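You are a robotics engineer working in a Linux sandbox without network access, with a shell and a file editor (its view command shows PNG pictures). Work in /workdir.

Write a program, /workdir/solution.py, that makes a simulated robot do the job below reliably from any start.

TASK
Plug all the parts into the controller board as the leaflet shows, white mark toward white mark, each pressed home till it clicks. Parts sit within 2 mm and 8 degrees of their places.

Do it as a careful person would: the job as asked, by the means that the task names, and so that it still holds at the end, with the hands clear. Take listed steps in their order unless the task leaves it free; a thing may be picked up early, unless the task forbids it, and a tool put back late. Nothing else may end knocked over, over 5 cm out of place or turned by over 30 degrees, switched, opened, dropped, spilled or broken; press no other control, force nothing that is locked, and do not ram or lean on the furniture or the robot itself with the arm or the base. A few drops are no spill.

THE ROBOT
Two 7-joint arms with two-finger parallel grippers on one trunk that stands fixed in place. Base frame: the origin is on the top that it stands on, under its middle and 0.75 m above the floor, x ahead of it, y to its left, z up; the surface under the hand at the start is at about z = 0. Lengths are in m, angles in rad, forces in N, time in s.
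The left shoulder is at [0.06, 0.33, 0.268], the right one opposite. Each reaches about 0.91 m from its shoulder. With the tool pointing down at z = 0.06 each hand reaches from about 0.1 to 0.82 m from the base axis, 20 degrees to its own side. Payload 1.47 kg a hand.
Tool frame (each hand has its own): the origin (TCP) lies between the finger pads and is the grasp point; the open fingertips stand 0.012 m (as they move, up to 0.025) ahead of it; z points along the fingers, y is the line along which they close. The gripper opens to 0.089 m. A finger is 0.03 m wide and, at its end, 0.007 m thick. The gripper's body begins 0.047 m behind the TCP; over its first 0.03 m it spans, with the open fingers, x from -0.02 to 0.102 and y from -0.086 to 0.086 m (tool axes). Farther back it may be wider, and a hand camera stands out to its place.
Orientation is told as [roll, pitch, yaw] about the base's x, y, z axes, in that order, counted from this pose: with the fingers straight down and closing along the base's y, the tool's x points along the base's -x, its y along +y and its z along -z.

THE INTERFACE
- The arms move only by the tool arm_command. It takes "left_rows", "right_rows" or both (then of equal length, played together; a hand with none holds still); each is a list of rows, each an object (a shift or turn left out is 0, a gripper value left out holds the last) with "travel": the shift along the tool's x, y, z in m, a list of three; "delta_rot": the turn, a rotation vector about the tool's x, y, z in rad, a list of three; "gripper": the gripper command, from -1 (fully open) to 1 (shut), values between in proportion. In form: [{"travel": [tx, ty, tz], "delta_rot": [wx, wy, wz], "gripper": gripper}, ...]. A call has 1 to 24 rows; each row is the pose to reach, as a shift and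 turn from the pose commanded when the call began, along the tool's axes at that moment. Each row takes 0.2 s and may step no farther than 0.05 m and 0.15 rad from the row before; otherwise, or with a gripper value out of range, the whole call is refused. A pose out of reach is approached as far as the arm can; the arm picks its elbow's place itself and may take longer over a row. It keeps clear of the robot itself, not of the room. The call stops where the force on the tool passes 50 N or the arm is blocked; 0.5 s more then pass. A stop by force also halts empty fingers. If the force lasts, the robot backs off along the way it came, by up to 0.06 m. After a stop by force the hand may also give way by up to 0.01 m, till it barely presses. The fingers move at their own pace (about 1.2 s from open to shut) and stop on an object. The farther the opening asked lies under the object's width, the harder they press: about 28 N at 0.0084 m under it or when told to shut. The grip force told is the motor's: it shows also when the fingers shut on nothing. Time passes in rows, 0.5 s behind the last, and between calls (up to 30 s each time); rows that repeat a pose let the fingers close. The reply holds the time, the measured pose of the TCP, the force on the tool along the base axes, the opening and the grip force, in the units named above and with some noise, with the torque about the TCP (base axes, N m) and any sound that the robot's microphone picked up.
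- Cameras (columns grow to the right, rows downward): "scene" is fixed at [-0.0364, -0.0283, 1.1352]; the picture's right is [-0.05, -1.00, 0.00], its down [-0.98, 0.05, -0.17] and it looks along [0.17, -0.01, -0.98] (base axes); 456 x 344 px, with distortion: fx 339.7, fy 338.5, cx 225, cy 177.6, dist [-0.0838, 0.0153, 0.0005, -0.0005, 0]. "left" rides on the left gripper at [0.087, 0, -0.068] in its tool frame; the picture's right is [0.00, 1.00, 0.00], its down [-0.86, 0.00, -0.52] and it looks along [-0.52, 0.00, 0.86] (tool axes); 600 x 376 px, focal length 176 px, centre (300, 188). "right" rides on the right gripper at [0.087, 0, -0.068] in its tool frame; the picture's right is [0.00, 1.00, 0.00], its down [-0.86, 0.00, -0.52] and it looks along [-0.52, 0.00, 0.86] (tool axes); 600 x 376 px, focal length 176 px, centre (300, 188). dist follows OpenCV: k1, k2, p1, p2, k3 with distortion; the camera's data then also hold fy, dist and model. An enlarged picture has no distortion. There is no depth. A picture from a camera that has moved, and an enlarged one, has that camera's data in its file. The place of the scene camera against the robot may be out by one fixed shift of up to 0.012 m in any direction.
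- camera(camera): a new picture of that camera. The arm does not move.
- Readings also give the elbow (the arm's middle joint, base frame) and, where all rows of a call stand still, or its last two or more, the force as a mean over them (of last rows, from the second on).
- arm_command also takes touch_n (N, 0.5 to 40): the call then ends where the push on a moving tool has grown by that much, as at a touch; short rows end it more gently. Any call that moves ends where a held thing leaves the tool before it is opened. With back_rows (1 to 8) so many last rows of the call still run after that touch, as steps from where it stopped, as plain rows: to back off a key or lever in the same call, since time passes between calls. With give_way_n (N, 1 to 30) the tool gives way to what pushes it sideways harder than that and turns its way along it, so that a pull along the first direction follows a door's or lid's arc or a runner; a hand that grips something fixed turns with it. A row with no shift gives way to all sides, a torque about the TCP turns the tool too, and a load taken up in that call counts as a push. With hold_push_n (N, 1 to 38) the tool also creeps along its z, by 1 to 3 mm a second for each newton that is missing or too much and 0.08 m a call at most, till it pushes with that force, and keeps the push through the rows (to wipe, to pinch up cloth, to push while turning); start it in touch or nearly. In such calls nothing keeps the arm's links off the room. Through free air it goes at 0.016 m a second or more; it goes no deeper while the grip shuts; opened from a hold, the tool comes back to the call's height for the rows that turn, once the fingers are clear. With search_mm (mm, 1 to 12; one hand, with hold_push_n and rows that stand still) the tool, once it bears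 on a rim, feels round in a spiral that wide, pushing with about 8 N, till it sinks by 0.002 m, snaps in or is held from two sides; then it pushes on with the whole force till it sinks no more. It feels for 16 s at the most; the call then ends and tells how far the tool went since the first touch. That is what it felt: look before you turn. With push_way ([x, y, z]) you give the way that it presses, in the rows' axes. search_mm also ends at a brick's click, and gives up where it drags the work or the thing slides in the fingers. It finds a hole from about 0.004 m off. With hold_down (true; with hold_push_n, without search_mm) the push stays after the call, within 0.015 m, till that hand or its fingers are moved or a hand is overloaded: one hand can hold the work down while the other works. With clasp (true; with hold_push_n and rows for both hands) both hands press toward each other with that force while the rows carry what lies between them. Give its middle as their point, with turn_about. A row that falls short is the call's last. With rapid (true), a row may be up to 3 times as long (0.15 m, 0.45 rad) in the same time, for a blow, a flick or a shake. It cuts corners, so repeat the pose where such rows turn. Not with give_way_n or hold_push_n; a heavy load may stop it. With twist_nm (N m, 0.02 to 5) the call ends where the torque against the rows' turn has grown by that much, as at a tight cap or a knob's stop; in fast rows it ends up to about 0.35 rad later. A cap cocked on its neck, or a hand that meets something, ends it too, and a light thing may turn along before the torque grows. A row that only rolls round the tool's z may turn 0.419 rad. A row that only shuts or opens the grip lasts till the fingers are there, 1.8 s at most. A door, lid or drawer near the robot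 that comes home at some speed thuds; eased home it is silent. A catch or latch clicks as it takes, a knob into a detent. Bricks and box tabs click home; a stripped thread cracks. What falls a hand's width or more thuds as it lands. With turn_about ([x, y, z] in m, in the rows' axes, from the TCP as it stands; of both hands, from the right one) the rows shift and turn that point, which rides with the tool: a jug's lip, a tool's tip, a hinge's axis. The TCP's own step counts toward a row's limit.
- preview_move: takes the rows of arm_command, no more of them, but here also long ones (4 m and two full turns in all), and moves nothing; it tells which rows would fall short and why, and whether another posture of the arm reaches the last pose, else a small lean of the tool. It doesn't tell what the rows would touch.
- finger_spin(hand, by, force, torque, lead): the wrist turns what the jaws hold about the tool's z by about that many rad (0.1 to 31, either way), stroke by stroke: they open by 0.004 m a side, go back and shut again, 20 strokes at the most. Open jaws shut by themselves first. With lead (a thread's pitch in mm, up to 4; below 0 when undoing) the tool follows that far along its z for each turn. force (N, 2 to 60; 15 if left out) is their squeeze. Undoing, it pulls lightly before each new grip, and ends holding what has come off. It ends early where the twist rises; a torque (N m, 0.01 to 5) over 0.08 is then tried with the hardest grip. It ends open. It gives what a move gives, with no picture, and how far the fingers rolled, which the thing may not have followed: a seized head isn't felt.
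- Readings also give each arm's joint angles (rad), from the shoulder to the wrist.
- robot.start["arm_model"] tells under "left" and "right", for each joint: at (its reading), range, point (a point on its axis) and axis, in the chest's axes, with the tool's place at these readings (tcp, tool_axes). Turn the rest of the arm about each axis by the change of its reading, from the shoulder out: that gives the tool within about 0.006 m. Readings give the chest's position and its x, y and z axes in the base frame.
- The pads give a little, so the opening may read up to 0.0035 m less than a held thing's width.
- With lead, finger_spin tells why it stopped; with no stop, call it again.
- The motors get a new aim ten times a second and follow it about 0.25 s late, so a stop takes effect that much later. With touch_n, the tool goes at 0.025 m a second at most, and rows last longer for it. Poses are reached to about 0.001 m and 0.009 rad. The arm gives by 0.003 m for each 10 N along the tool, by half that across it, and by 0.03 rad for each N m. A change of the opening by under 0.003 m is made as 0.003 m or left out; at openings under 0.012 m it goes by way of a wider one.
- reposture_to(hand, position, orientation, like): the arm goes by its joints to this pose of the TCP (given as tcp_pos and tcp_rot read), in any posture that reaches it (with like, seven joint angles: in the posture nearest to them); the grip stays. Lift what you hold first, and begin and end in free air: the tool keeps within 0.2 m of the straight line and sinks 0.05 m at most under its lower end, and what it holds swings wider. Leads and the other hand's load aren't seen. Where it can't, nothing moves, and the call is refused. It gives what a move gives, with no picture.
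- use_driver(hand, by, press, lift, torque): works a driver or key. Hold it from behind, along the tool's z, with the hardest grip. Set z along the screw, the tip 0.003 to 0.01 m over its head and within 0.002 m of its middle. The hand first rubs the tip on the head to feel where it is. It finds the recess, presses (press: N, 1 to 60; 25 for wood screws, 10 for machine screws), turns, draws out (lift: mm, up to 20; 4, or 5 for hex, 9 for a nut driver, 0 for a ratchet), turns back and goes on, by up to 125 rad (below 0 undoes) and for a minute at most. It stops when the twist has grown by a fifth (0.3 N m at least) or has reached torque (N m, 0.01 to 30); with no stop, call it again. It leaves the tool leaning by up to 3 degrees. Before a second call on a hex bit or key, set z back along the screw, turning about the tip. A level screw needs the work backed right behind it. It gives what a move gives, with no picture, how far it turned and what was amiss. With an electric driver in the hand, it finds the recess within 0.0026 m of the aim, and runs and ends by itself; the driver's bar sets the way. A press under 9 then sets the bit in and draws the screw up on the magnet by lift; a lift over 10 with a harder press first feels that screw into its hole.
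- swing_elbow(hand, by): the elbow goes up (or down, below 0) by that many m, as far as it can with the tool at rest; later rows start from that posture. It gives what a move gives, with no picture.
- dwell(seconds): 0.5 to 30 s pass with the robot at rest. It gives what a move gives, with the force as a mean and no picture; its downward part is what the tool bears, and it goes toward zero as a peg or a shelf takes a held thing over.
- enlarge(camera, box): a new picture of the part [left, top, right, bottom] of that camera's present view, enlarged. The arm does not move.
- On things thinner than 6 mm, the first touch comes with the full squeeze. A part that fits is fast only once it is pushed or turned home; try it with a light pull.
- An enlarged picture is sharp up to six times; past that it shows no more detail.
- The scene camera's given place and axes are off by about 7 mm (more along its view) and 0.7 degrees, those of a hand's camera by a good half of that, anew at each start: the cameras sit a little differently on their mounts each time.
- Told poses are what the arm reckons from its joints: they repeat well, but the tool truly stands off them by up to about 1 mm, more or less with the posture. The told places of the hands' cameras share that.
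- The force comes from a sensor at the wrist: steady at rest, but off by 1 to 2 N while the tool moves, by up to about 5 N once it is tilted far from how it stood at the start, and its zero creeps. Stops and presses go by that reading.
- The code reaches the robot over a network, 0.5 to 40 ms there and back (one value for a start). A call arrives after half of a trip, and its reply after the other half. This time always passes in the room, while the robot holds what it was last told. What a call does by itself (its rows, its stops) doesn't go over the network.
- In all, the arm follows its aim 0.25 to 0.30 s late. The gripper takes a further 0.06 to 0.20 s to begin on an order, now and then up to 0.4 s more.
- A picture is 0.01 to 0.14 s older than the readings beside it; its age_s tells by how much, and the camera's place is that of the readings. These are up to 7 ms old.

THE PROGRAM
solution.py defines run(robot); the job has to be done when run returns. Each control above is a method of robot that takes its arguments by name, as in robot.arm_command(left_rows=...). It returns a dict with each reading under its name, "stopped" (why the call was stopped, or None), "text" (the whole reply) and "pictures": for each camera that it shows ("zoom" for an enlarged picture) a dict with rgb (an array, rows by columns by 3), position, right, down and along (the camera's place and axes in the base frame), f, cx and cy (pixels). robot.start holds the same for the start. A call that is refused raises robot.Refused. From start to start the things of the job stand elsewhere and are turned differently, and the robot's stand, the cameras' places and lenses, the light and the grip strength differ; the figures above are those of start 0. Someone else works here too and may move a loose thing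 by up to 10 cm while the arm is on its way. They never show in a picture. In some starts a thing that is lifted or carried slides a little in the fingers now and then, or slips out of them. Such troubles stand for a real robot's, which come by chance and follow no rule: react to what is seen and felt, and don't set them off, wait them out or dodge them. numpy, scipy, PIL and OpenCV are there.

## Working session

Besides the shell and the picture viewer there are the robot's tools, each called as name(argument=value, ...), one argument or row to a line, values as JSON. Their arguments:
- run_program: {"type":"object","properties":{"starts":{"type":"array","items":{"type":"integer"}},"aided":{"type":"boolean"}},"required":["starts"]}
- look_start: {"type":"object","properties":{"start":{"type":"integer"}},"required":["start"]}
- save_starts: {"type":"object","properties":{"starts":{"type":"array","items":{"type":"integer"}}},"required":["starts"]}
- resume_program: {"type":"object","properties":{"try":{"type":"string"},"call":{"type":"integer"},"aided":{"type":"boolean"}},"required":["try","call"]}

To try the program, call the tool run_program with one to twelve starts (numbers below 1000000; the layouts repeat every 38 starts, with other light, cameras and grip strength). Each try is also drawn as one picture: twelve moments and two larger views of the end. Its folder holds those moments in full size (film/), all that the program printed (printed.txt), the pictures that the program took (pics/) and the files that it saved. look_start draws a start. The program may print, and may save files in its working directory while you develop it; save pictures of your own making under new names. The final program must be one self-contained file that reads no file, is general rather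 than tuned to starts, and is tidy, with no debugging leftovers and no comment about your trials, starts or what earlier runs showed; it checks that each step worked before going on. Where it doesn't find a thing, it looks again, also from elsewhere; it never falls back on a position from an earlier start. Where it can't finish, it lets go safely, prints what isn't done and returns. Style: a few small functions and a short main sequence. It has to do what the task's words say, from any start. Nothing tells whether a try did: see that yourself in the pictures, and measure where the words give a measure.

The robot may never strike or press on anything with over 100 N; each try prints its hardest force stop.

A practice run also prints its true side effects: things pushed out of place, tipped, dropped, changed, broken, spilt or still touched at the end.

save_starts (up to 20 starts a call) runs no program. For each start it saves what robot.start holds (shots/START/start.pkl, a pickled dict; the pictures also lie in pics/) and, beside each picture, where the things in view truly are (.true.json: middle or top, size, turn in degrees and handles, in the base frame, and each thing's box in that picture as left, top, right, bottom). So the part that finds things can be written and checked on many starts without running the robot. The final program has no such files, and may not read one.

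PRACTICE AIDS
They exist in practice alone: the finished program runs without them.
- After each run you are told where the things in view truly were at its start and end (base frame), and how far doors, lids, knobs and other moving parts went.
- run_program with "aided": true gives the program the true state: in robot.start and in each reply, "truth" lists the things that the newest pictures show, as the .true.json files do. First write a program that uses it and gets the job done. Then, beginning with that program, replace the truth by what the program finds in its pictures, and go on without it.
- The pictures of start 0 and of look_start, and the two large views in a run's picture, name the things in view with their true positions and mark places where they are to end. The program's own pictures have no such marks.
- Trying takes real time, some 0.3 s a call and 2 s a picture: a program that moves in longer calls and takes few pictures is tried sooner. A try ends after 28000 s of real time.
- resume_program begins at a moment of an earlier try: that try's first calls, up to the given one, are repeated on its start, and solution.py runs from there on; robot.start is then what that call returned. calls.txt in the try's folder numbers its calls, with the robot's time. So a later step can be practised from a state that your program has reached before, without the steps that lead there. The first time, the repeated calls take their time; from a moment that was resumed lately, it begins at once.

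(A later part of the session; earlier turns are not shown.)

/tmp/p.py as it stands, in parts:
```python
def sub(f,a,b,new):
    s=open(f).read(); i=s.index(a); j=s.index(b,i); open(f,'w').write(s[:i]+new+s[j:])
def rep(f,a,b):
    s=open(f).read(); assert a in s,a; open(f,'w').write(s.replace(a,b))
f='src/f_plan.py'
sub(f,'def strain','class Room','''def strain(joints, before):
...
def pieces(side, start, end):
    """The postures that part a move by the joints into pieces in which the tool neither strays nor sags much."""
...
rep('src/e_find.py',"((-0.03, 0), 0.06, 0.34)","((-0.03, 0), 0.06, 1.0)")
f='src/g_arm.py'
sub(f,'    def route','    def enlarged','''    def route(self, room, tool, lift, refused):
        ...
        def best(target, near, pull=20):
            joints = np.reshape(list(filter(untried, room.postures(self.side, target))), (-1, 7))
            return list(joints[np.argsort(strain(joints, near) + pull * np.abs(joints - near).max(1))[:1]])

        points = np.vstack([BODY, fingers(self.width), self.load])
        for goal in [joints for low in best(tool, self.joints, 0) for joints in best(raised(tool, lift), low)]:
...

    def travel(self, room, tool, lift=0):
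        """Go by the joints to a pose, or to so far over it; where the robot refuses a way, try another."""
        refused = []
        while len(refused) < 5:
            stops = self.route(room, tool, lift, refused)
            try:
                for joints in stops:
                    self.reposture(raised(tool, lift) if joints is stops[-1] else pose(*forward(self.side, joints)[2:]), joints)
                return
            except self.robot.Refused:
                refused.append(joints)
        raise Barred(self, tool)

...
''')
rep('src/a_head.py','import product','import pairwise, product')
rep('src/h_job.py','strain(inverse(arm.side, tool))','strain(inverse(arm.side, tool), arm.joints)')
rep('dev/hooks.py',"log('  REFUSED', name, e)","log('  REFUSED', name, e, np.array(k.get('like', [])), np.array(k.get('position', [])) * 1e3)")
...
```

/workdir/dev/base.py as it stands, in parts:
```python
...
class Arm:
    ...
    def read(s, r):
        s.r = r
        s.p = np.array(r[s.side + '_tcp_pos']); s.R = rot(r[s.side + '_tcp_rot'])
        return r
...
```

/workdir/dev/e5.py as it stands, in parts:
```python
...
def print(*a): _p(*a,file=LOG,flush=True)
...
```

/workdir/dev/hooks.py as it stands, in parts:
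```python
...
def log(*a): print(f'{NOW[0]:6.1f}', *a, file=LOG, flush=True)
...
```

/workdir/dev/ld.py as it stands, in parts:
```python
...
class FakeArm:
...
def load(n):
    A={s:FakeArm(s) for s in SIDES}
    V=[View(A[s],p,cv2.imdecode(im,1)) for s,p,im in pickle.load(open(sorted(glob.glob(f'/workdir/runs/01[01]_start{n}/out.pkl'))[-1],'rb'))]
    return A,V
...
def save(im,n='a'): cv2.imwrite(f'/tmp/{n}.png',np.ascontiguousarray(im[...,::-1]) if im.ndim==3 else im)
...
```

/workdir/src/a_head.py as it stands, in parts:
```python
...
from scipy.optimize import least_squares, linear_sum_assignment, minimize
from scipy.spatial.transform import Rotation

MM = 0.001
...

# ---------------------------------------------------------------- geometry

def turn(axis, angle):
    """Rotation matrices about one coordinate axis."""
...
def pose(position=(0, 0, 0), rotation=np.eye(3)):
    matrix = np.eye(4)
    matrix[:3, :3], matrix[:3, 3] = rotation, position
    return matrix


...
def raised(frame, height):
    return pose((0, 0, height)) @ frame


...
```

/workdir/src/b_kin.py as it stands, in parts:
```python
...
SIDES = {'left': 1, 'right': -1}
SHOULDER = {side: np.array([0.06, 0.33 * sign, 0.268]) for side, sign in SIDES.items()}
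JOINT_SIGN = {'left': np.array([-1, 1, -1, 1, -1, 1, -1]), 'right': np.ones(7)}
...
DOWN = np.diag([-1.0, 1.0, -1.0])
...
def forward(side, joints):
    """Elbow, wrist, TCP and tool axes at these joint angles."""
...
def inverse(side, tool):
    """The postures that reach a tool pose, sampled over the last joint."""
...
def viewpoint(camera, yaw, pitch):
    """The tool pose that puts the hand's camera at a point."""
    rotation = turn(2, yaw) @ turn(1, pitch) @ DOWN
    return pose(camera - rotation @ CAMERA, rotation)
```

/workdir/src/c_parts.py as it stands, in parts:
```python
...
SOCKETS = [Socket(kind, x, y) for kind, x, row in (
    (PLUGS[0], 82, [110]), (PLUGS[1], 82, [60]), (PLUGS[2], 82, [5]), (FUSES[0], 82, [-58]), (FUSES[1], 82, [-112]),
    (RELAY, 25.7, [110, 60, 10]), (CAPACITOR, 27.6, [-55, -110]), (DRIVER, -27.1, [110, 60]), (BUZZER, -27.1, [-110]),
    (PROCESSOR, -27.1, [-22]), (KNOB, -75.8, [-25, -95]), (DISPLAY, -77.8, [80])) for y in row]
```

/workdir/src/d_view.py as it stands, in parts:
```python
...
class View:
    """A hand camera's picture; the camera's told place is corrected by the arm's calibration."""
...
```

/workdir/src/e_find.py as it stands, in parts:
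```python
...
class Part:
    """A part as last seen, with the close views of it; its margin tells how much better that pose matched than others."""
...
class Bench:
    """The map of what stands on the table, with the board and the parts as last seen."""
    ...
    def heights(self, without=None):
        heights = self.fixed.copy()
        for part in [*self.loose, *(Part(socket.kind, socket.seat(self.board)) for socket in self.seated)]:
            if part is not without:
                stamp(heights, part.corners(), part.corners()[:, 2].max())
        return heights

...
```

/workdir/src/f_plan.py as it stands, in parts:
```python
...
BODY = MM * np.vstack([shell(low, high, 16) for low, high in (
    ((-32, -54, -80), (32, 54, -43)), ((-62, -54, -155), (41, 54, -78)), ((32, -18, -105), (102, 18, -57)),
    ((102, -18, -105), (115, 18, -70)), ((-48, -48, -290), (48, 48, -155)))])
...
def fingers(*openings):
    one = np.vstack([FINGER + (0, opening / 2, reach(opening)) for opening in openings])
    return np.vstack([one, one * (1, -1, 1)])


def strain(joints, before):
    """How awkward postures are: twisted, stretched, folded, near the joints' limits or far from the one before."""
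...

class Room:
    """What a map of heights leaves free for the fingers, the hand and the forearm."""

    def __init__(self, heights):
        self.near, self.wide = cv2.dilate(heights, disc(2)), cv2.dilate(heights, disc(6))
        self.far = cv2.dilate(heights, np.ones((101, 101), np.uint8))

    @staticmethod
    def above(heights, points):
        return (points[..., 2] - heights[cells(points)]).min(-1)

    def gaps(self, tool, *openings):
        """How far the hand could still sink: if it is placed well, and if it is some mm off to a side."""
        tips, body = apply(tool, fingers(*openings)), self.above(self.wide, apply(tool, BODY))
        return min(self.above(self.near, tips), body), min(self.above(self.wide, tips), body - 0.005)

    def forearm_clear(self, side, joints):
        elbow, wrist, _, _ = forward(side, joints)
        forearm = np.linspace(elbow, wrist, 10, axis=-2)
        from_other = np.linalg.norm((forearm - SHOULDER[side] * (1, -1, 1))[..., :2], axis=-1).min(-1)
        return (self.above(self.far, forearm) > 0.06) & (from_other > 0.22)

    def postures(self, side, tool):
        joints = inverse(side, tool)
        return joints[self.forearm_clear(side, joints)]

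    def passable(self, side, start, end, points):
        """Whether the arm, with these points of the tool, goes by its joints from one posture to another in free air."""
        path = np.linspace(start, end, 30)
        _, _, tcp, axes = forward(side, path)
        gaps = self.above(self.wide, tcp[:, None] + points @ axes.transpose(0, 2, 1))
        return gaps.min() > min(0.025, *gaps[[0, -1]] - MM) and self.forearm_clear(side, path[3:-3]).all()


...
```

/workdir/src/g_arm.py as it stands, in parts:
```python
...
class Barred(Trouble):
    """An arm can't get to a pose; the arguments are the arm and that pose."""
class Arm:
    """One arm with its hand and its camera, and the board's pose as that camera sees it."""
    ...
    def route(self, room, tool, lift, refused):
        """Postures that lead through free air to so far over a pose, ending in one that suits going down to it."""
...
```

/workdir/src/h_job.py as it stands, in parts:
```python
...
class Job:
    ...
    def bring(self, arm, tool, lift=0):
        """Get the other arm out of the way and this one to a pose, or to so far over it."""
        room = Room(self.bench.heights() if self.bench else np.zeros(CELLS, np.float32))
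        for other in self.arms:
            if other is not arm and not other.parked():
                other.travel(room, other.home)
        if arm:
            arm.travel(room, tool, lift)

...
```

```bash
cd /workdir; cat > lg.sh <<'E'
#!/bin/bash
# lg.sh RUN [from] [to]: log between times
awk -v a=${2:-0} -v b=${3:-1e9} '$1+0>=a && $1+0<=b' /workdir/runs/$1*/log.txt | sed 's/  */ /g; s/\[ /[/g; s/^ //' | grep -v '^[0-9.]* [a-z0-9 -]* \[.*\] tilt [0-9]* dir' | cut -c1-${W:-260}
E
chmod +x lg.sh; ./lg.sh 014 54 | head -50
```

```text
83.9 #105 rep r [586.8 -162.3 321.6] F [0.1 0. 0.7] w 88.8 [0.2 0.1 0.3 1.8 -0.6 1.2 2.2] 
85.5 #106 rep r [363.9 303.8 263.3] F [0.3 1.2 1.4] w 88.8 [0.9 0.4 0.3 1.7 -1.3 0.5 1.5] 
86.8 #107 rep r [364.3 304.3 114.4] F [0.6 1.2 1. ] w 88.8 [1.1 0.6 0. 1.7 -1.7 0.4 2. ] 
87.8 INSPECT v1 0.3s True 2-way plug [380.4 316.5 12.5] tilt 90 dir -145 up x m 142 q [2.] TRUE two-way term err [-0.6 -0.5 -0.5] yaw -54.0 tilt 90
87.8 PLAN 2.6s 2-way plug right c 4.6 w 16.0 ([364.1 305.1 34.3] tilt -52 yaw -145) -> spot ([402.5 282.1 36.7] tilt 38 yaw 125)
87.8 TAKE 2-way plug
92.4 #110 arm r [364.3 305.1 114.5] F [1. 1.2 1. ] w 25.9 
96.2 #112 arm r [364.2 305.1 34.4] F [0.7 1.4 1. ] w 25.9 {'touch_n': 7} 
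97.3 #113 arm r [364.2 305.1 34.5] F [0.8 1.3 1.4] w 16.3 
98.6 #114 arm r [364. 305.4 114.7] F [1.1 1.2 1.2] w 16.3 
101.6 #115 rep r [402.9 282.4 187.7] F [0.3 0.4 -1.1] w 16.3 [0.4 0.9 0.8 1.3 0.1 0.9 1.8] 
102.5 #116 rep r [402.4 282.9 117.1] F [-0.8 0.7 -2.1] w 16.3 [0.4 1. 0.8 1.4 0.1 0.8 1.8] 
106.3 #118 arm r [403.1 281.7 37. ] F [-0.4 0.3 0.7] w 16.3 {'touch_n': 5} 
107.5 #119 arm r [403.1 281.3 35. ] F [-0.2 -0.2 -1.6] w 25.9 
108.7 #120 arm r [402. 281.6 117.4] F [-0.2 0.2 -1.6] w 26.3 
110.2 #121 arm r [402. 282.3 116.9] F [-0.3 0.1 -1.6] w 88.8 
110.2 PLAN 0.6s 2-way plug left c 1.1 w 16.0 ([393.4 295.1 39.2] tilt -0 yaw -55) -> SEAT ([418.3 129.1 51.2] tilt -0 yaw 0)
110.2 PLAN 0.6s 2-way plug left c 1.1 w 16.0 ([393.4 295.1 39.2] tilt -0 yaw -55) -> SEAT ([418.3 129.1 51.2] tilt -0 yaw 0)
110.2 PLAN 0.6s 2-way plug left c 1.1 w 16.0 ([393.4 295.1 39.2] tilt -0 yaw -55) -> SEAT ([418.3 129.1 51.2] tilt -0 yaw 0)
110.2 PLAN 0.6s 2-way plug left c 1.1 w 16.0 ([393.4 295.1 39.2] tilt -0 yaw -55) -> SEAT ([418.3 129.1 51.2] tilt -0 yaw 0)
110.2 PLAN 0.6s 2-way plug left c 1.1 w 16.0 ([393.4 295.1 39.2] tilt -0 yaw -55) -> SEAT ([418.3 129.1 51.2] tilt -0 yaw 0)
110.2 PLAN 0.6s 2-way plug left c 1.1 w 16.0 ([393.4 295.1 39.2] tilt -0 yaw -55) -> SEAT ([418.3 129.1 51.2] tilt -0 yaw 0)
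110.2 PLAN 0.6s 2-way plug left c 1.1 w 16.0 ([393.4 295.1 39.2] tilt -0 yaw -55) -> SEAT ([418.3 129.1 51.2] tilt -0 yaw 0)
110.2 PLAN 0.6s 2-way plug left c 1.1 w 16.0 ([393.4 295.1 39.2] tilt -0 yaw -55) -> SEAT ([418.3 129.1 51.2] tilt -0 yaw 0)
110.2 PLAN 0.6s 2-way plug left c 1.1 w 16.0 ([393.4 295.1 39.2] tilt -0 yaw -55) -> SEAT ([418.3 129.1 51.2] tilt -0 yaw 0)
110.2 PLAN 0.6s 2-way plug left c 1.1 w 16.0 ([393.4 295.1 39.2] tilt -0 yaw -55) -> SEAT ([418.3 129.1 51.2] tilt -0 yaw 0)
110.2 PLAN 0.6s 2-way plug left c 1.1 w 16.0 ([393.4 295.1 39.2] tilt -0 yaw -55) -> SEAT ([418.3 129.1 51.2] tilt -0 yaw 0)
110.2 PLAN 0.6s 2-way plug left c 1.1 w 16.0 ([393.4 295.1 39.2] tilt -0 yaw -55) -> SEAT ([418.3 129.1 51.2] tilt -0 yaw 0)
110.2 PLAN 0.6s 2-way plug left c 1.1 w 16.0 ([393.4 295.1 39.2] tilt -0 yaw -55) -> SEAT ([418.3 129.1 51.2] tilt -0 yaw 0)
110.2 PLAN 0.6s 2-way plug left c 1.1 w 16.0 ([393.4 295.1 39.2] tilt -0 yaw -55) -> SEAT ([418.3 129.1 51.2] tilt -0 yaw 0)
110.2 PLAN 0.6s 2-way plug left c 1.1 w 16.0 ([393.4 295.1 39.2] tilt -0 yaw -55) -> SEAT ([418.3 129.1 51.2] tilt -0 yaw 0)
110.2 PLAN 0.6s 2-way plug left c 1.1 w 16.0 ([393.4 295.1 39.2] tilt -0 yaw -55) -> SEAT ([418.3 129.1 51.2] tilt -0 yaw 0)
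110.2 PLAN 0.6s 2-way plug left c 1.1 w 16.0 ([393.4 295.1 39.2] tilt -0 yaw -55) -> SEAT ([418.3 129.1 51.2] tilt -0 yaw 0)
110.2 PLAN 0.6s 2-way plug left c 1.1 w 16.0 ([393.4 295.1 39.2] tilt -0 yaw -55) -> SEAT ([418.3 129.1 51.2] tilt -0 yaw 0)
110.2 PLAN 0.6s 2-way plug left c 1.1 w 16.0 ([393.4 295.1 39.2] tilt -0 yaw -55) -> SEAT ([418.3 129.1 51.2] tilt -0 yaw 0)
110.2 PLAN 0.6s 2-way plug left c 1.1 w 16.0 ([393.4 295.1 39.2] tilt -0 yaw -55) -> SEAT ([418.3 129.1 51.2] tilt -0 yaw 0)
110.2 PLAN 0.6s 2-way plug left c 1.1 w 16.0 ([393.4 295.1 39.2] tilt -0 yaw -55) -> SEAT ([418.3 129.1 51.2] tilt -0 yaw 0)
110.2 PLAN 0.6s 2-way plug left c 1.1 w 16.0 ([393.4 295.1 39.2] tilt -0 yaw -55) -> SEAT ([418.3 129.1 51.2] tilt -0 yaw 0)
110.2 PLAN 0.6s 2-way plug left c 1.1 w 16.0 ([393.4 295.1 39.2] tilt -0 yaw -55) -> SEAT ([418.3 129.1 51.2] tilt -0 yaw 0)
110.2 PLAN 0.6s 2-way plug left c 1.1 w 16.0 ([393.4 295.1 39.2] tilt -0 yaw -55) -> SEAT ([418.3 129.1 51.2] tilt -0 yaw 0)
110.2 PLAN 0.6s 2-way plug left c 1.1 w 16.0 ([393.4 295.1 39.2] tilt -0 yaw -55) -> SEAT ([418.3 129.1 51.2] tilt -0 yaw 0)
110.2 PLAN 0.6s 2-way plug left c 1.1 w 16.0 ([393.4 295.1 39.2] tilt -0 yaw -55) -> SEAT ([418.3 129.1 51.2] tilt -0 yaw 0)
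110.2 PLAN 0.6s 2-way plug left c 1.1 w 16.0 ([393.4 295.1 39.2] tilt -0 yaw -55) -> SEAT ([418.3 129.1 51.2] tilt -0 yaw 0)
110.2 PLAN 0.6s 2-way plug left c 1.1 w 16.0 ([393.4 295.1 39.2] tilt -0 yaw -55) -> SEAT ([418.3 129.1 51.2] tilt -0 yaw 0)
110.2 FILLED 2-way plug False
110.2 Traceback (most recent call last):
```

```bash
cd /workdir; cat >> dev/ld.py <<'E'
KINDS={s.kind.name:s.kind for s in SOCKETS}
def bench(run,i=0):
    f=sorted(glob.glob(f'/workdir/runs/{run}*/bench*.pkl'),key=lambda f:int(f.split('bench')[1][:-4]))[i]
    ground,level,B,P=pickle.load(open(f,'rb')); b=Bench(ground,level,B,[]); b.loose=[Part(KINDS[k],T) for k,T in P]; return b
def TP(p,tilt,yaw): return pose(np.array(p)*MM,turn(2,np.radians(yaw))@turn(1,-np.radians(tilt))@DOWN)
def arm_at(side,q,w=.089,board=None):
    a=Arm.__new__(Arm); a.side=side; a.joints=np.array(q,float); a.tool=pose(*forward(side,a.joints)[2:]); a.width=w; a.load=np.zeros((0,3)); g=a.sign=SIDES[side]; a.home=viewpoint((0.2,0.6*g,0.47),0.6*g,0.2); a.board=board; return a
def views(pat):
    out=[]
    for f in sorted(glob.glob('/workdir/runs/'+pat)):
        for side,mount,cast,board,told,focal,centre,im in pickle.load(open(f,'rb')):
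            v=View.__new__(View); v.arm=FakeArm(side); v.arm.mount,v.arm.cast,v.arm.board=mount,cast,board; v.told,v.focal,v.centre,v.rgb=told,focal,centre,cv2.imdecode(im,1); out.append(v)
    return out
E
cat > /tmp/t.py <<'E'
exec(open('dev/ld.py').read())
b=bench('014'); room=Room(b.heights()); a=arm_at('right',[0.4,1.,0.8,1.4,0.1,0.8,1.8])
J=room.postures('right',a.home); print(len(J),len(inverse('right',a.home))); g=J[strain(J,a.joints).argmin()]; print(g)
path=np.linspace(a.joints,g,30); _,_,tcp,axes=forward('right',path); pts=np.vstack([BODY,fingers(.089)])
print(room.above(room.wide,tcp[:,None]+pts@axes.transpose(0,2,1))); print(room.forearm_clear('right',path)*1); print(tcp[::5])
save(np.uint8(np.clip(b.heights()*800,0,255))[::-2,::-2])
E
python /tmp/t.py
```

```text
107 107
[-0.84 -0.19 -0.1   1.76 -0.08  1.76  2.8 ]
[ 0.05  0.06  0.06  0.05 -0.02 -0.06 -0.05 -0.15 -0.14 -0.15 -0.15 -0.14 -0.13 -0.11 -0.1  -0.09 -0.05  0.03  0.12  0.25  0.26  0.28  0.29  0.3   0.32  0.33  0.34  0.35
  0.36  0.37]
[1 1 1 1 1 1 1 1 1 1 1 1 1 1 1 1 1 1 1 1 1 1 1 1 1 1 1 1 1 1]
[[ 0.36  0.29  0.1 ]
 [ 0.51  0.13  0.12]
 [ 0.6  -0.07  0.16]
 [ 0.61 -0.28  0.21]
 [ 0.53 -0.47  0.28]
 [ 0.39 -0.6   0.34]]
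```

View /tmp/a.png

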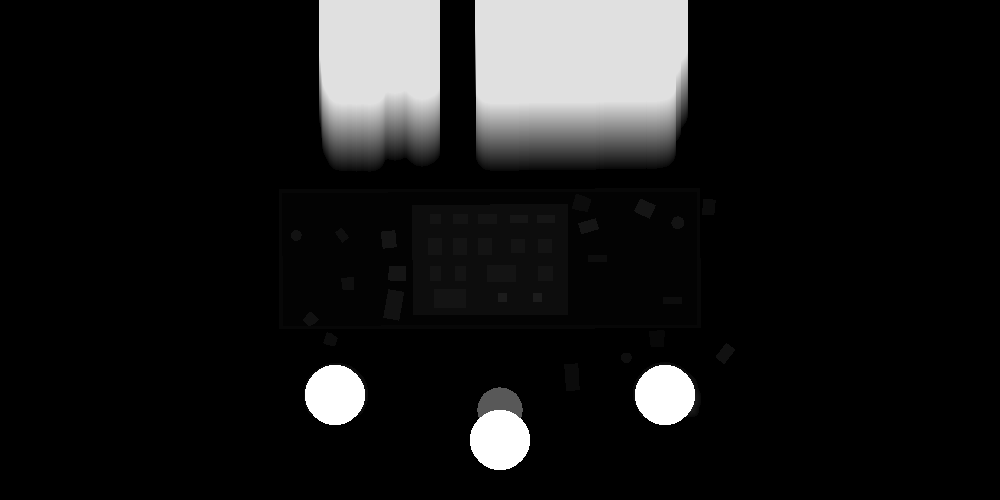

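```bash
cd /workdir; cp dev/ed.py /tmp/p.py; cat >> /tmp/p.py <<'E'
f='src/f_plan.py'
rep(f,'class Room:','''def tucked(side, joints):
    """The posture that points the same way as this one, with the hand drawn in and up."""
    x, y, _ = forward(side, joints)[1] - SHOULDER[side]
    return np.array([np.arctan2(y, x) * JOINT_SIGN[side][0], -0.2, 0, 1.8, 0, 1.8, joints[6]])


class Room:''')
sub(f,"        return gaps.min() > min(0.025","# ------",'''        return gaps.min() > min(0.02, *gaps[[0, -1]] - 2 * MM) and self.forearm_clear(side, path[3:-3]).all()


''')
f='src/g_arm.py'
sub(f,'''        points = np.vstack([BODY''','    def travel','''        def seconds(start, end):
            stops = pieces(self.side, start, end)
            free = all(map(untried, stops)) and room.passable(self.side, start, end, points)
            return len(stops) + np.abs(end - start).max() if free else np.inf

        points = np.vstack([BODY, fingers(self.width), self.load])
        for goal in [joints for low in best(tool, self.joints, 0) for joints in best(raised(tool, lift), low)]:
            over = [joints for near, low in ((self.joints, self.tool), (goal, raised(tool, lift)))
                    for height in (0.06, 0.15) for joints in best(raised(low, height), near)]
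            drawn_in = [joints + share * (tucked(self.side, joints) - joints)
                        for joints in np.linspace(self.joints, goal, 3) for share in (0.15, 0.4, 1)]
            nodes = [self.joints, *over, *drawn_in, goal]
            times = [[seconds(start, end) if i < j else 0 for j, end in enumerate(nodes)] for i, start in enumerate(nodes)]
            _, before = dijkstra(times, directed=False, indices=0, return_predecessors=True)
            path = [len(nodes) - 1]
            while path[0] > 0:
                path.insert(0, before[path[0]])
            if path[0] == 0:
                return [joints for i, j in pairwise(path) for joints in pieces(self.side, nodes[i], nodes[j])]
        raise Barred(self, tool)

''')
rep('src/a_head.py','from scipy.spatial','from scipy.sparse.csgraph import dijkstra\nfrom scipy.spatial')
f='src/h_job.py'
rep(f,'''                other.travel(room, other.home)
''','''                other.travel(room, other.home)
''')
E
python /tmp/p.py; cat > /tmp/t.py <<'E'
exec(open('dev/ld.py').read())
b=bench('014'); room=Room(b.heights()); a=arm_at('right',[0.4,1.,0.8,1.4,0.1,0.8,1.8])
t=time.time(); print(np.array(a.route(room,a.home,0,[])),time.time()-t)
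a=arm_at('right',[1.1,0.6,0.,1.7,-1.7,0.4,2.]); print(np.array(a.route(room,TP([402.5,282.1,36.7],38,125),.08,[])))
E
python /tmp/t.py; ./mk.sh dev/hooks.py
```

```text
[[ 0.05 -0.2   0.    1.8   0.    1.8   2.3 ]
 [-0.84 -0.19 -0.1   1.76 -0.08  1.76  2.8 ]] 0.1572256088256836
[[ 1.1   0.28  0.    1.74 -1.02  0.96  2.  ]
 [ 0.41  0.94  0.74  1.36  0.09  0.81  1.75]]
1315 solution.py
```

run_program(
  starts=[1],
  aided=true,
)

```text
start 1: the program ran to its end; ended at 1788 s after 943 calls; force stops 0; side effects: none; picture: runs/015_start1/film.png
truly, at the start (base frame, m): plug-in relay middle [0.371, 0.224, 0.016], turned -173.0 degrees; plug-in relay middle [0.303, 0.207, 0.016], turned 87.0 degrees; plug-in relay middle [0.432, -0.291, 0.016], turned 66.0 degrees; smoothing capacitor middle [0.397, -0.178, 0.016], turned -163.0 degrees; two-way terminal plug middle [0.381, 0.317, 0.013], turned -54.0 degrees; three-way terminal plug middle [0.282, 0.306, 0.013], turned 95.0 degrees; four-way terminal plug middle [0.436, -0.418, 0.008], turned 174.0 degrees; yellow plug-in fuse middle [0.443, -0.163, 0.01], turned 164.0 degrees; red plug-in fuse middle [0.172, -0.313, 0.005], turned 92.0 degrees; motor driver module middle [0.211, 0.38, 0.013], turned 136.0 degrees; motor driver module middle [0.171, 0.34, 0.008], turned -109.0 degrees; processor module middle [0.096, -0.143, 0.008], turned -176.0 degrees; plug-in buzzer middle [0.404, -0.356, 0.015], turned 94.0 degrees; display module middle [0.24, 0.214, 0.014], turned -11.0 degrees; orange pointer knob middle [0.133, -0.252, 0.009], turned -82.0 degrees; orange pointer knob middle [0.379, 0.409, 0.014], turned -106.0 degrees
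truly, at the end (base frame, m): plug-in relay middle [0.355, 0.026, 0.038], turned -91.0 degrees; plug-in relay middle [0.356, 0.076, 0.038], turned -91.0 degrees; plug-in relay middle [0.356, 0.126, 0.038], turned -91.0 degrees; smoothing capacitor middle [0.356, -0.039, 0.038], turned -92.0 degrees; smoothing capacitor middle [0.356, -0.094, 0.038], turned -90.0 degrees; two-way terminal plug middle [0.412, 0.126, 0.033], turned -90.0 degrees; three-way terminal plug middle [0.412, 0.076, 0.033], turned -91.0 degrees; four-way terminal plug middle [0.411, 0.021, 0.033], turned -90.0 degrees; yellow plug-in fuse middle [0.41, -0.042, 0.036], turned 90.0 degrees; red plug-in fuse middle [0.409, -0.096, 0.037], turned 90.0 degrees; motor driver module middle [0.303, 0.077, 0.032], turned -90.0 degrees; motor driver module middle [0.303, 0.127, 0.032], turned -90.0 degrees; processor module middle [0.302, -0.005, 0.029], turned -90.0 degrees; plug-in buzzer middle [0.301, -0.093, 0.03], turned 56.0 degrees; display module middle [0.252, 0.097, 0.03], turned -91.0 degrees; orange pointer knob middle [0.252, -0.078, 0.035], turned -88.0 degrees
stopped (right hand): the held thing left the tool; the commanded pose is now the measured one
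the board is not in its place
```

View /workdir/runs/015_start1/film.png

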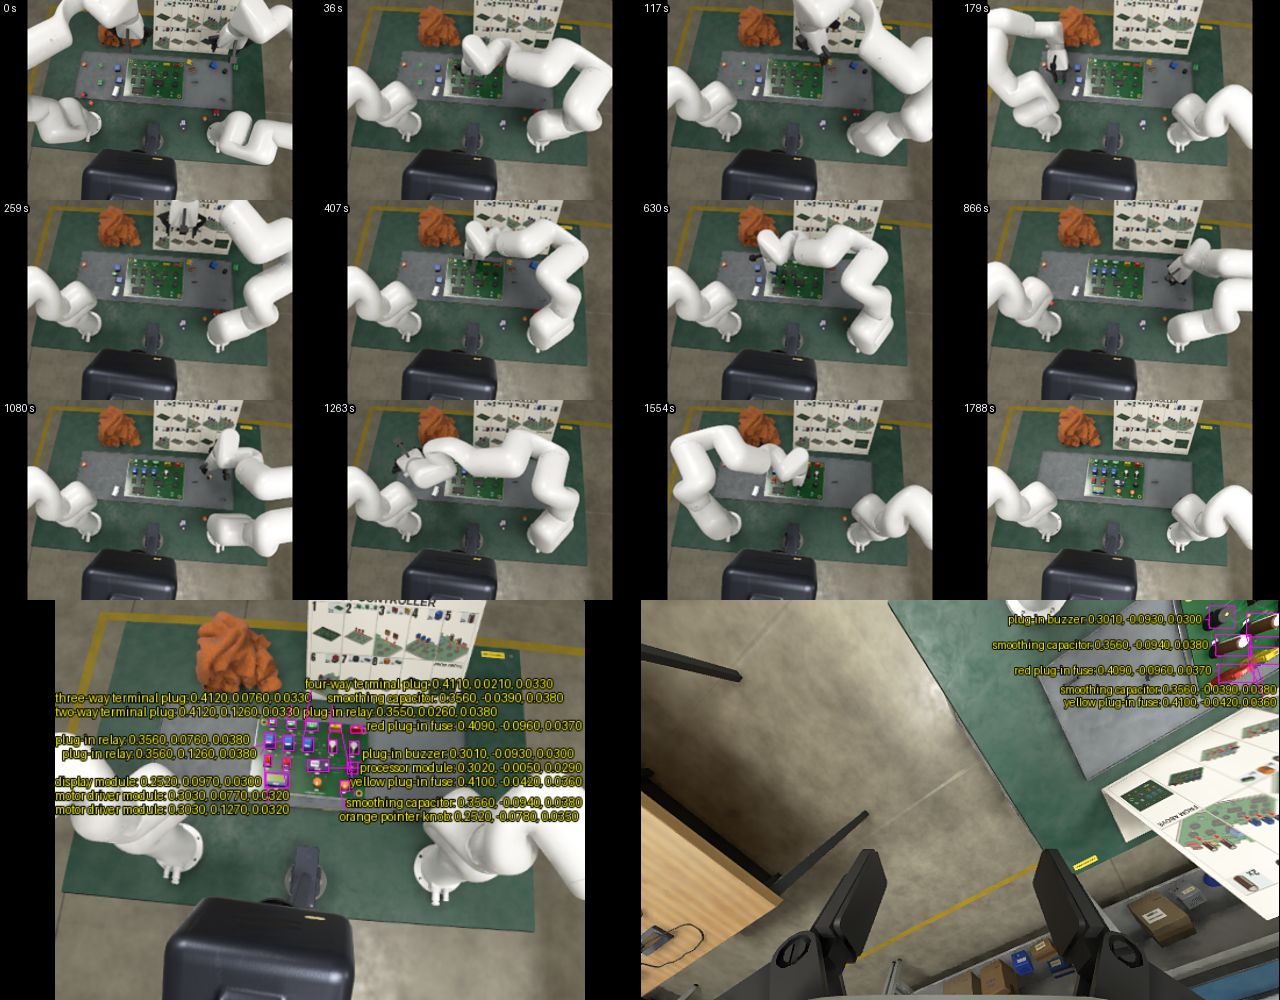

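```bash
cd /workdir; ./lg.sh 015 | grep -E "SIGHT|!!|REFUSED|PRESS|FILLED|SEEK|preview" | cut -c1-170
```

```text
53.1 SEEK 31s 17 board [330.8 19.6 17. ]
139.4 SIGHT v3 True 6 shift [0.3 -0. 0. ] hand TRUE two-way term err [1.5 -0.2 0.1] yaw -90.0 tilt 0
163.9 FILLED 2-way plug True
218.8 !! plug_in Lost stopped (right hand): the held thing left the tool; the commanded pose is now the measured one
269.0 SEEK 28s 16 board [330.7 19.8 17. ]
322.4 SIGHT v8 True 3 shift [0.2 -0.5 0. ] hand TRUE three-way te err [-0.3 -0.7 3. ] yaw -90.0 tilt 0
337.2 FILLED 3-way plug True
403.8 SIGHT v12 True 8 shift [-0.3 0.1 0. ] hand TRUE four-way ter err [0.5 -0.4 -0.1] yaw -90.0 tilt 0
432.4 PRESS
444.3 PRESSED True
444.3 FILLED 4-way plug True
466.0 SIGHT v14 True 2 shift [-0.5 -2.6 0. ] hand TRUE yellow plug- err [1.1 -0.8 0.7] yaw 90.0 tilt 1
483.5 FILLED yellow fuse True
502.9 REFUSED reposture_to it found no way there; nothing moved [0.4 -0.2 0. 1.8 0. 1.8 0.5] [378. -188. 375.]
502.9 REFUSED reposture_to it found no way there; nothing moved [1.1 0.1 -0.7 2.3 -0.2 1.4 0.5] [341.8 -270. 126. ]
502.9 REFUSED reposture_to it found no way there; nothing moved [1.1 -0.2 -0.5 2.3 -0.7 1. -1.4] [456.7 -157.7 236.1]
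512.6 SIGHT v16 True 3 shift [-0.8 0.3 0. ] hand TRUE red plug-in err [1. 0.1 1.2] yaw 89.0 tilt 1
533.3 FILLED red fuse True
604.2 SIGHT v21 True 4 shift [0.4 -0.4 0. ] hand TRUE plug-in rela err [-0.2 0.4 -0.4] yaw -90.0 tilt 0
622.6 PRESS
633.0 PRESSED True
633.0 FILLED relay True
701.6 SIGHT v24 True 9 shift [-0.4 -0.7 0. ] hand TRUE plug-in rela err [-0.8 -0. 3. ] yaw -90.0 tilt 0
717.0 FILLED relay True
773.9 SIGHT v27 True 8 shift [-0.6 -3.2 0. ] hand TRUE plug-in rela err [-0.6 -0.3 2.9] yaw -90.0 tilt 0
801.8 PRESS
813.9 PRESSED True
813.9 FILLED relay True
840.6 REFUSED reposture_to it found no way there; nothing moved [-1.1 0.5 0.9 2.1 0.2 1.5 -2.5] [355.1 -293.7 112.1]
871.5 SIGHT v30 True 2 shift [0.1 -0.2 0. ] hand TRUE smoothing ca err [-0.2 -0.7 0.3] yaw -92.0 tilt 0
891.1 FILLED capacitor True
968.9 REFUSED reposture_to it found no way there; nothing moved [-0.6 -0.3 -0.1 2.6 1.7 0.4 -1.6] [426.5 -595.2 210.4]
1003.3 SIGHT v34 False 1 shift [0. 0. 0.] hand TRUE smoothing ca err [0. -0.7 -0.1] yaw -92.0 tilt 1
1003.3 !! plug_in Lost the board is not in its place
1058.8 SEEK 15s 8 board [329.5 16.2 17. ]
1099.3 SIGHT v36 True 5 shift [-0.2 -0.4 0. ] hand TRUE smoothing ca err [-1.1 -0.2 0.8] yaw -90.0 tilt 0
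1112.8 FILLED capacitor True
1138.2 preview right hand would fall short: row 1, 2, 3 (row 1: the arm would meet the robot's body; short by 0.023 m and 0.0 rad; another posture of the arm reaches the 
1139.8 !! take Barred ([169.4 338.1 32.1] tilt 30 yaw 162)
1150.5 REFUSED reposture_to it found no way there; nothing moved [0.8 0.8 0.6 1.4 0.3 1.1 -1.8] [170.6 297.4 140.7]
1164.7 preview right hand would fall short: row 1, 2, 3 (row 1: the arm would meet the robot's body; short by 0.015 m and 0.0 rad; another posture of the arm reaches the 
1166.3 !! take Barred ([176.4 336.3 31.2] tilt -45 yaw -18)
1276.9 REFUSED reposture_to it found no way there; nothing moved [0.9 0.7 0.4 1.5 -0.8 1. 1.8] [379.6 232.7 130.3]
1308.6 SIGHT v43 True 6 shift [0.1 0.1 0. ] hand TRUE motor driver err [0.1 0.2 -0.4] yaw -91.0 tilt 0
1334.7 PRESS
1345.2 PRESSED False
1345.2 FILLED motor driver True
1452.6 SIGHT v47 True 9 shift [0.4 0.6 0. ] hand TRUE motor driver err [-1. 0.5 0.3] yaw -90.0 tilt 0
1467.4 FILLED motor driver True
1502.4 SIGHT v49 True 7 shift [-0.3 0.3 0. ] hand TRUE plug-in buzz err [0. 0.1 -0.1] yaw 56.0 tilt 0
1515.6 FILLED buzzer True
1543.5 SIGHT v51 True 7 shift [0.2 -0.3 0. ] hand TRUE processor mo err [-0.2 -0.5 -0.6] yaw -91.0 tilt 0
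1557.8 FILLED processor True
1557.8 REFUSED reposture_to it found no way there; nothing moved [1.3 0.3 0.1 2.1 -0.1 0.4 0.1] [131.4 -238. 112.8]
1557.8 REFUSED reposture_to it found no way there; nothing moved [1. 0.3 0.5 2.1 -0.4 0.4 0.3] [131.4 -238. 112.8]
1557.8 REFUSED reposture_to it found no way there; nothing moved [0.7 0.4 0.8 2.1 -0.7 0.5 0.5] [131.4 -238. 112.8]
1565.1 REFUSED reposture_to it found no way there; nothing moved [0.4 0.6 1.1 2.1 -1. 0.6 0.8] [131.4 -238. 112.8]
1567.7 REFUSED reposture_to it found no way there; nothing moved [0.2 1.1 1.5 2. -1.5 1.1 0.9] [131.4 -238. 112.8]
1567.7 REFUSED reposture_to it found no way there; nothing moved [0.7 0.4 0.7 2. -0.4 0.9 1.6] [159. -163.5 93.4]
1573.0 REFUSED reposture_to it found no way there; nothing moved [0.8 0.5 0.6 1.9 0.1 0.7 2. ] [131.3 -254.6 112.8]
1573.0 REFUSED reposture_to it found no way there; nothing moved [0.5 0.7 0.9 1.9 -0.3 0.7 2.2] [131.3 -254.6 112.8]
1573.0 REFUSED reposture_to it found no way there; nothing moved [0.4 0.8 1.2 1.9 -0.6 0.8 2.5] [131.3 -254.6 112.8]
1573.0 REFUSED reposture_to it found no way there; nothing moved [0.4 0.9 1.2 1.8 -0.9 1.1 2.6] [141.4 -203.8 67.2]
1573.0 REFUSED reposture_to it found no way there; nothing moved [1. 0.4 0.4 2. 0. 0.4 2.5] [134.8 -249.9 112.8]
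1573.0 REFUSED reposture_to it found no way there; nothing moved [1.4 0.4 0.1 2. 0.3 0.5 2.4] [134.8 -249.9 112.8]
1573.0 REFUSED reposture_to it found no way there; nothing moved [0.7 0.5 0.8 2. -0.3 0.5 2.8] [134.8 -249.9 112.8]
1573.0 REFUSED reposture_to it found no way there; nothing moved [0.4 0.9 1.2 1.9 -1. 1. -3. ] [156.2 -199.7 61.2]
1591.4 preview left hand would fall short: row 1, 2, 3 (row 1: the arm would meet the robot's body; short by 0.017 m and 0.0 rad; another posture of the arm reaches the l
1593.2 !! take Barred ([138.2 -252.5 32.9] tilt 40 yaw -172)
1601.3 REFUSED reposture_to it found no way there; nothing moved [0.6 0.8 0.8 1.6 0.2 1. -1.9] [138.2 -252.5 112.9]
1601.3 REFUSED reposture_to it found no way there; nothing moved [0.9 0.7 0.3 1.6 0.5 1.1 -2.1] [138.2 -252.5 112.9]
1601.3 REFUSED reposture_to it found no way there; nothing moved [1.2 0.6 0. 1.6 0.7 1.2 -2.2] [138.2 -252.5 112.9]
1601.3 REFUSED reposture_to it found no way there; nothing moved [0.4 1. 1.1 1.6 -0.1 1. -1.7] [138.2 -252.5 112.9]
1601.3 REFUSED reposture_to it found no way there; nothing moved [1.5 0.7 -0.4 1.6 0.9 1.3 -2.2] [138.2 -252.5 112.9]
1601.3 REFUSED reposture_to it found no way there; nothing moved [0.4 0.6 0.9 2. 0.3 0.5 -1.5] [137.4 -250.5 112.9]
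1601.3 REFUSED reposture_to it found no way there; nothing moved [0.7 0.5 0.7 2. 0.6 0.6 -1.8] [137.4 -250.5 112.9]
1601.3 REFUSED reposture_to it found no way there; nothing moved [0.3 0.8 1.1 2. -0. 0.5 -1.3] [137.4 -250.5 112.9]
1601.3 REFUSED reposture_to it found no way there; nothing moved [1.1 0.3 0.2 1.9 0.8 0.8 -1.8] [137.4 -250.5 172.9]
1611.2 REFUSED reposture_to it found no way there; nothing moved [0.2 1. 1.2 2. -0.4 0.5 -1. ] [137.4 -250.5 112.9]
1666.3 SIGHT v55 True 9 shift [-0.1 0.1 0. ] hand TRUE processor mo err [-48.3 -3.5 87.1] yaw -90.0 tilt 0
1680.1 PRESS
1692.8 PRESSED True
1692.8 FILLED knob True
1709.9 SIGHT v57 True 9 shift [0.1 -0.3 0. ] hand TRUE orange point err [0.2 0.3 -0.3] yaw -88.0 tilt 0
1723.5 FILLED knob True
1751.8 SIGHT v59 True 10 shift [0.2 0.1 0. ] hand TRUE display modu err [-0.4 -0.1 -0.4] yaw -90.0 tilt 0
1770.7 PRESS
1781.7 PRESSED True
1781.7 FILLED display True
```

```bash
cd /workdir; ls -l --time-style=full-iso runs/015_start1/{bench53.pkl,log.txt} | cut -c30-70; W=330 ./lg.sh 015 | awk '/SIGHT/{c=0;on=1} on{print} /FILLED/{on=0}' | grep -v " rep \|SIGHT" | sed "s/{'touch_n': /T/; s/{'hold_push_n': /P/; s/'search_mm': /S/; s/stopped (.* hand): the force on the tool changed by as much as was asked/TOUCH/; s/; the commanded pose is now the measured one//; s/#[0-9]* arm //" | grep -v "w 88" | awk 'NR<=75' | cut -c1-250
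```

```text
3314 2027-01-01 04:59:22.158629821 +0000 
6603 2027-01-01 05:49:28.125986557 +0000 
142.8 l [418.9 128. 61.8] F [-0.2 0.1 -0.1] w 15.9 T5} 
144.6 l [418.6 128.9 62.2] F [0.2 0.1 0.1] w 15.9 
146.2 l [418.8 128.9 59.2] F [0. 0.4 0.3] w 15.9 T4} stopped in row 5 (left hand): the force on the tool changed by as much as was asked; the commanded pose now lies on the row's line, as far along as the tool got stopped in row 5 (left hand): the fo
159.8 l [421.6 130. 53.9] F [-0.9 0.1 1.3] w 15.9 P26, S3} stopped in row 6 (left hand): it sank and bears again, or is held from two sides the left tool went since the first touch: [0.0026, 0.0013, -0.0049] | heard: snap | stopped in row 6 (left han
160.9 l [421.6 130. 53.8] F [-0.1 0.2 0.3] w 25.9 
162.1 l [418.8 129.3 131.4] F [-0.1 0.2 0. ] w 25.9 
163.9 FILLED 2-way plug True
325.8 r [410.3 79.6 70.9] F [0.4 0.1 0.8] w 23.7 T5} 
328.4 r [410.1 79. 70.7] F [0.4 0.4 0.9] w 23.7 
329.5 r [410. 79. 70.2] F [0.3 0.1 1.3] w 23.7 T4} stopped in row 3 (right hand): the force on the tool changed by as much as was asked; the commanded pose now lies on the row's line, as far along as the tool got stopped in row 3 (right hand): the fo
333.2 r [409.5 79.6 66.3] F [0.7 0. 1.8] w 23.7 P26, S3} stopped in row 6 (right hand): it sank and bears again, or is held from two sides the right tool went since the first touch: [-0.0007, 0.0005, -0.0041] | heard: snap | stopped in row 6 (right h
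334.4 r [409.5 79.5 66.2] F [0.5 0.1 1. ] w 33.7 
335.6 r [409.8 78.9 139.5] F [0.4 0.2 0.7] w 33.7 
337.2 FILLED 3-way plug True
407.2 r [418.9 24.6 61.8] F [0. -0.3 -0.1] w 31.1 T5} 
409.0 r [418.9 24.5 61.8] F [0. 0. -0.1] w 31.1 
410.7 r [418.9 24.9 57.5] F [0. -0.3 -0.2] w 31.1 T4} stopped in row 6 (right hand): the force on the tool changed by as much as was asked; the commanded pose now lies on the row's line, as far along as the tool got stopped in row 6 (right hand): the
428.1 r [417.1 22.7 55.4] F [0.5 -1. 8.2] w 31.1 P26, S3} the right tool went since the first touch: [-0.0017, -0.002, 0.0002]
429.6 r [417.1 22.5 55.5] F [0.1 -0.1 0.3] w 41.1 
431.0 r [417.7 23.1 126.2] F [0.1 -0.2 -0.3] w 41.1 
432.4 PRESS
437.2 r [412.8 24.7 115.3] F [0. 0.2 -0.1] w 0.0 
439.4 r [412. 24.4 72.9] F [0.1 -0.1 0.3] w 0.0 T5} 
441.2 r [413.1 24.6 68.7] F [-13.8 -15.3 40.8] w 0.0 P38} heard: snap
442.4 r [411.6 23.9 125.1] F [-0.4 -0.5 -0.1] w 0.0 
444.3 PRESSED True
444.3 FILLED 4-way plug True
469.3 r [382.8 -40.2 58.1] F [1. 0.7 1.3] w 28.9 T5} 
471.1 r [382.9 -41.3 58.3] F [0.7 0.9 1.2] w 28.9 
472.8 r [382.9 -40.7 54.5] F [1. 2. 0.8] w 28.9 T4} stopped in row 6 (right hand): the force on the tool changed by as much as was asked; the commanded pose now lies on the row's line, as far along as the tool got stopped in row 6 (right hand): the f
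479.6 r [379.9 -40.7 44.4] F [0.7 0.8 2.4] w 28.9 P26, S3} stopped in row 6 (right hand): it sank and bears again, or is held from two sides the right tool went since the first touch: [-0.0028, 0.0, -0.0087] | heard: snap | stopped in row 6 (right ha
480.6 r [379.8 -40.8 44.2] F [0.8 0.7 1. ] w 38.9 
482.0 r [383.5 -41. 127.1] F [0.7 0.2 1.8] w 38.9 
483.5 FILLED yellow fuse True
516.0 r [388.5 -95. 56.7] F [1. 0.5 1.1] w 28.9 T5} 
517.8 r [388.5 -94.6 56.8] F [0.7 0.2 1.2] w 28.9 
519.1 r [389.2 -94.7 54.1] F [2. 0.8 0.4] w 28.9 T4} stopped in row 4 (right hand): the force on the tool changed by as much as was asked; the commanded pose now lies on the row's line, as far along as the tool got stopped in row 4 (right hand): the 
529.4 r [386.2 -95.3 46.6] F [0.4 0.2 2.5] w 28.9 P26, S3} stopped in row 6 (right hand): it sank and bears again, or is held from two sides the right tool went since the first touch: [-0.0027, -0.0008, -0.0064] | heard: snap | stopped in row 6 (righ
530.6 r [386.2 -95.4 46.5] F [0.7 0.3 1.5] w 38.9 
531.8 r [388.9 -94.5 124.5] F [0.9 0.7 1.4] w 38.9 
533.3 FILLED red fuse True
607.6 r [356.3 127. 61.7] F [0.2 0.2 0. ] w 28.1 T5} 
609.4 r [356.4 127.1 62. ] F [0. 0.4 -0.2] w 28.1 
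611.4 r [356.5 127.8 55.5] F [0. 0.1 0.1] w 28.1 T4} stopped in row 7 (right hand): the force on the tool changed by as much as was asked; the commanded pose now lies on the row's line, as far along as the tool got stopped in row 7 (right hand): the 
618.7 r [355.7 126.1 55.4] F [-0.6 -0.2 2.5] w 28.1 P26, S3} stopped in row 6 (right hand): it sank and bears again, or is held from two sides the right tool went since the first touch: [-0.0009, -0.0019, 0.0002] | stopped in row 6 (right hand): it s
619.9 r [355.6 126.1 55.3] F [-0.1 0.1 0.1] w 38.1 
621.1 r [356.5 126.2 130.7] F [0. -0.1 0. ] w 38.1 
622.6 PRESS
625.9 r [356.4 127.3 124.6] F [-0.3 0.3 0.2] w 0.0 
628.1 r [356.7 126.6 82.7] F [-0.1 -0.1 -0.1] w 0.0 T5} 
629.9 r [358. 127.6 78.6] F [-10.2 -16.2 38.7] w 0.0 P38} heard: snap
631.0 r [354.5 125.9 133.8] F [0.1 -0.1 -0.1] w 0.0 
633.0 PRESSED True
633.0 FILLED relay True
705.0 r [355.1 76.8 61.8] F [0.2 0.5 0. ] w 21.5 T5} 
706.8 r [355.4 76.8 62. ] F [-2. -0.3 0.9] w 21.5 
708.0 r [355.5 76.7 62.1] F [-0.7 0. 0.4] w 21.5 T4} stopped in row 3 (right hand): the force on the tool changed by as much as was asked; the commanded pose now lies on the row's line, as far along as the tool got stopped in row 3 (right hand): the 
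713.1 r [354.3 76.5 57.5] F [-0.5 -0.2 1.1] w 21.5 P26, S3} stopped in row 6 (right hand): it sank and bears again, or is held from two sides the right tool went since the first touch: [-0.0011, -0.0011, -0.0046] | heard: snap | stopped in row 6 (rig
714.3 r [354.3 76.5 57.4] F [-0.1 -0.1 0.1] w 31.1 
715.5 r [355.1 75.8 131.5] F [-0.1 -0.4 0.1] w 31.1 
717.0 FILLED relay True
777.4 l [355.7 25.6 62.9] F [-0.5 1. 1.7] w 21.5 T5} 
779.1 l [355.6 25.3 62.8] F [-1.2 3.2 3.4] w 21.5 
780.3 l [355.4 25.6 62.5] F [-0.4 0.9 0. ] w 21.5 T4} stopped in row 3 (left hand): the force on the tool changed by as much as was asked; the commanded pose now lies on the row's line, as far along as the tool got stopped in row 3 (left hand): the f
797.5 l [355.4 25.9 59.5] F [-2.4 4.3 8.5] w 21.5 P26, S3} the left tool went since the first touch: [0.0, 0.0004, -0.0031]
799.1 l [355.2 26. 59.6] F [-0.1 0.3 -0.3] w 31.1 
800.2 l [354.9 24.5 128.8] F [0. 0.3 -0.3] w 31.4 
801.8 PRESS
806.8 l [355.7 25.6 124.9] F [-0.1 0.3 -0.2] w 0.0 
809.0 l [355.4 25. 83. ] F [-0.1 0.2 0. ] w 0.0 T5} 
810.8 l [356.4 24.3 79.1] F [-8.4 12.1 35.3] w 0.0 P38} heard: snap
812.0 l [354.7 27.9 142.1] F [0. 0.5 -0.3] w 0.0 
813.9 PRESSED True
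813.9 FILLED relay True
875.0 r [356.4 -35.7 65.6] F [0.5 0.6 -0.5] w 21.8 T5} 
```

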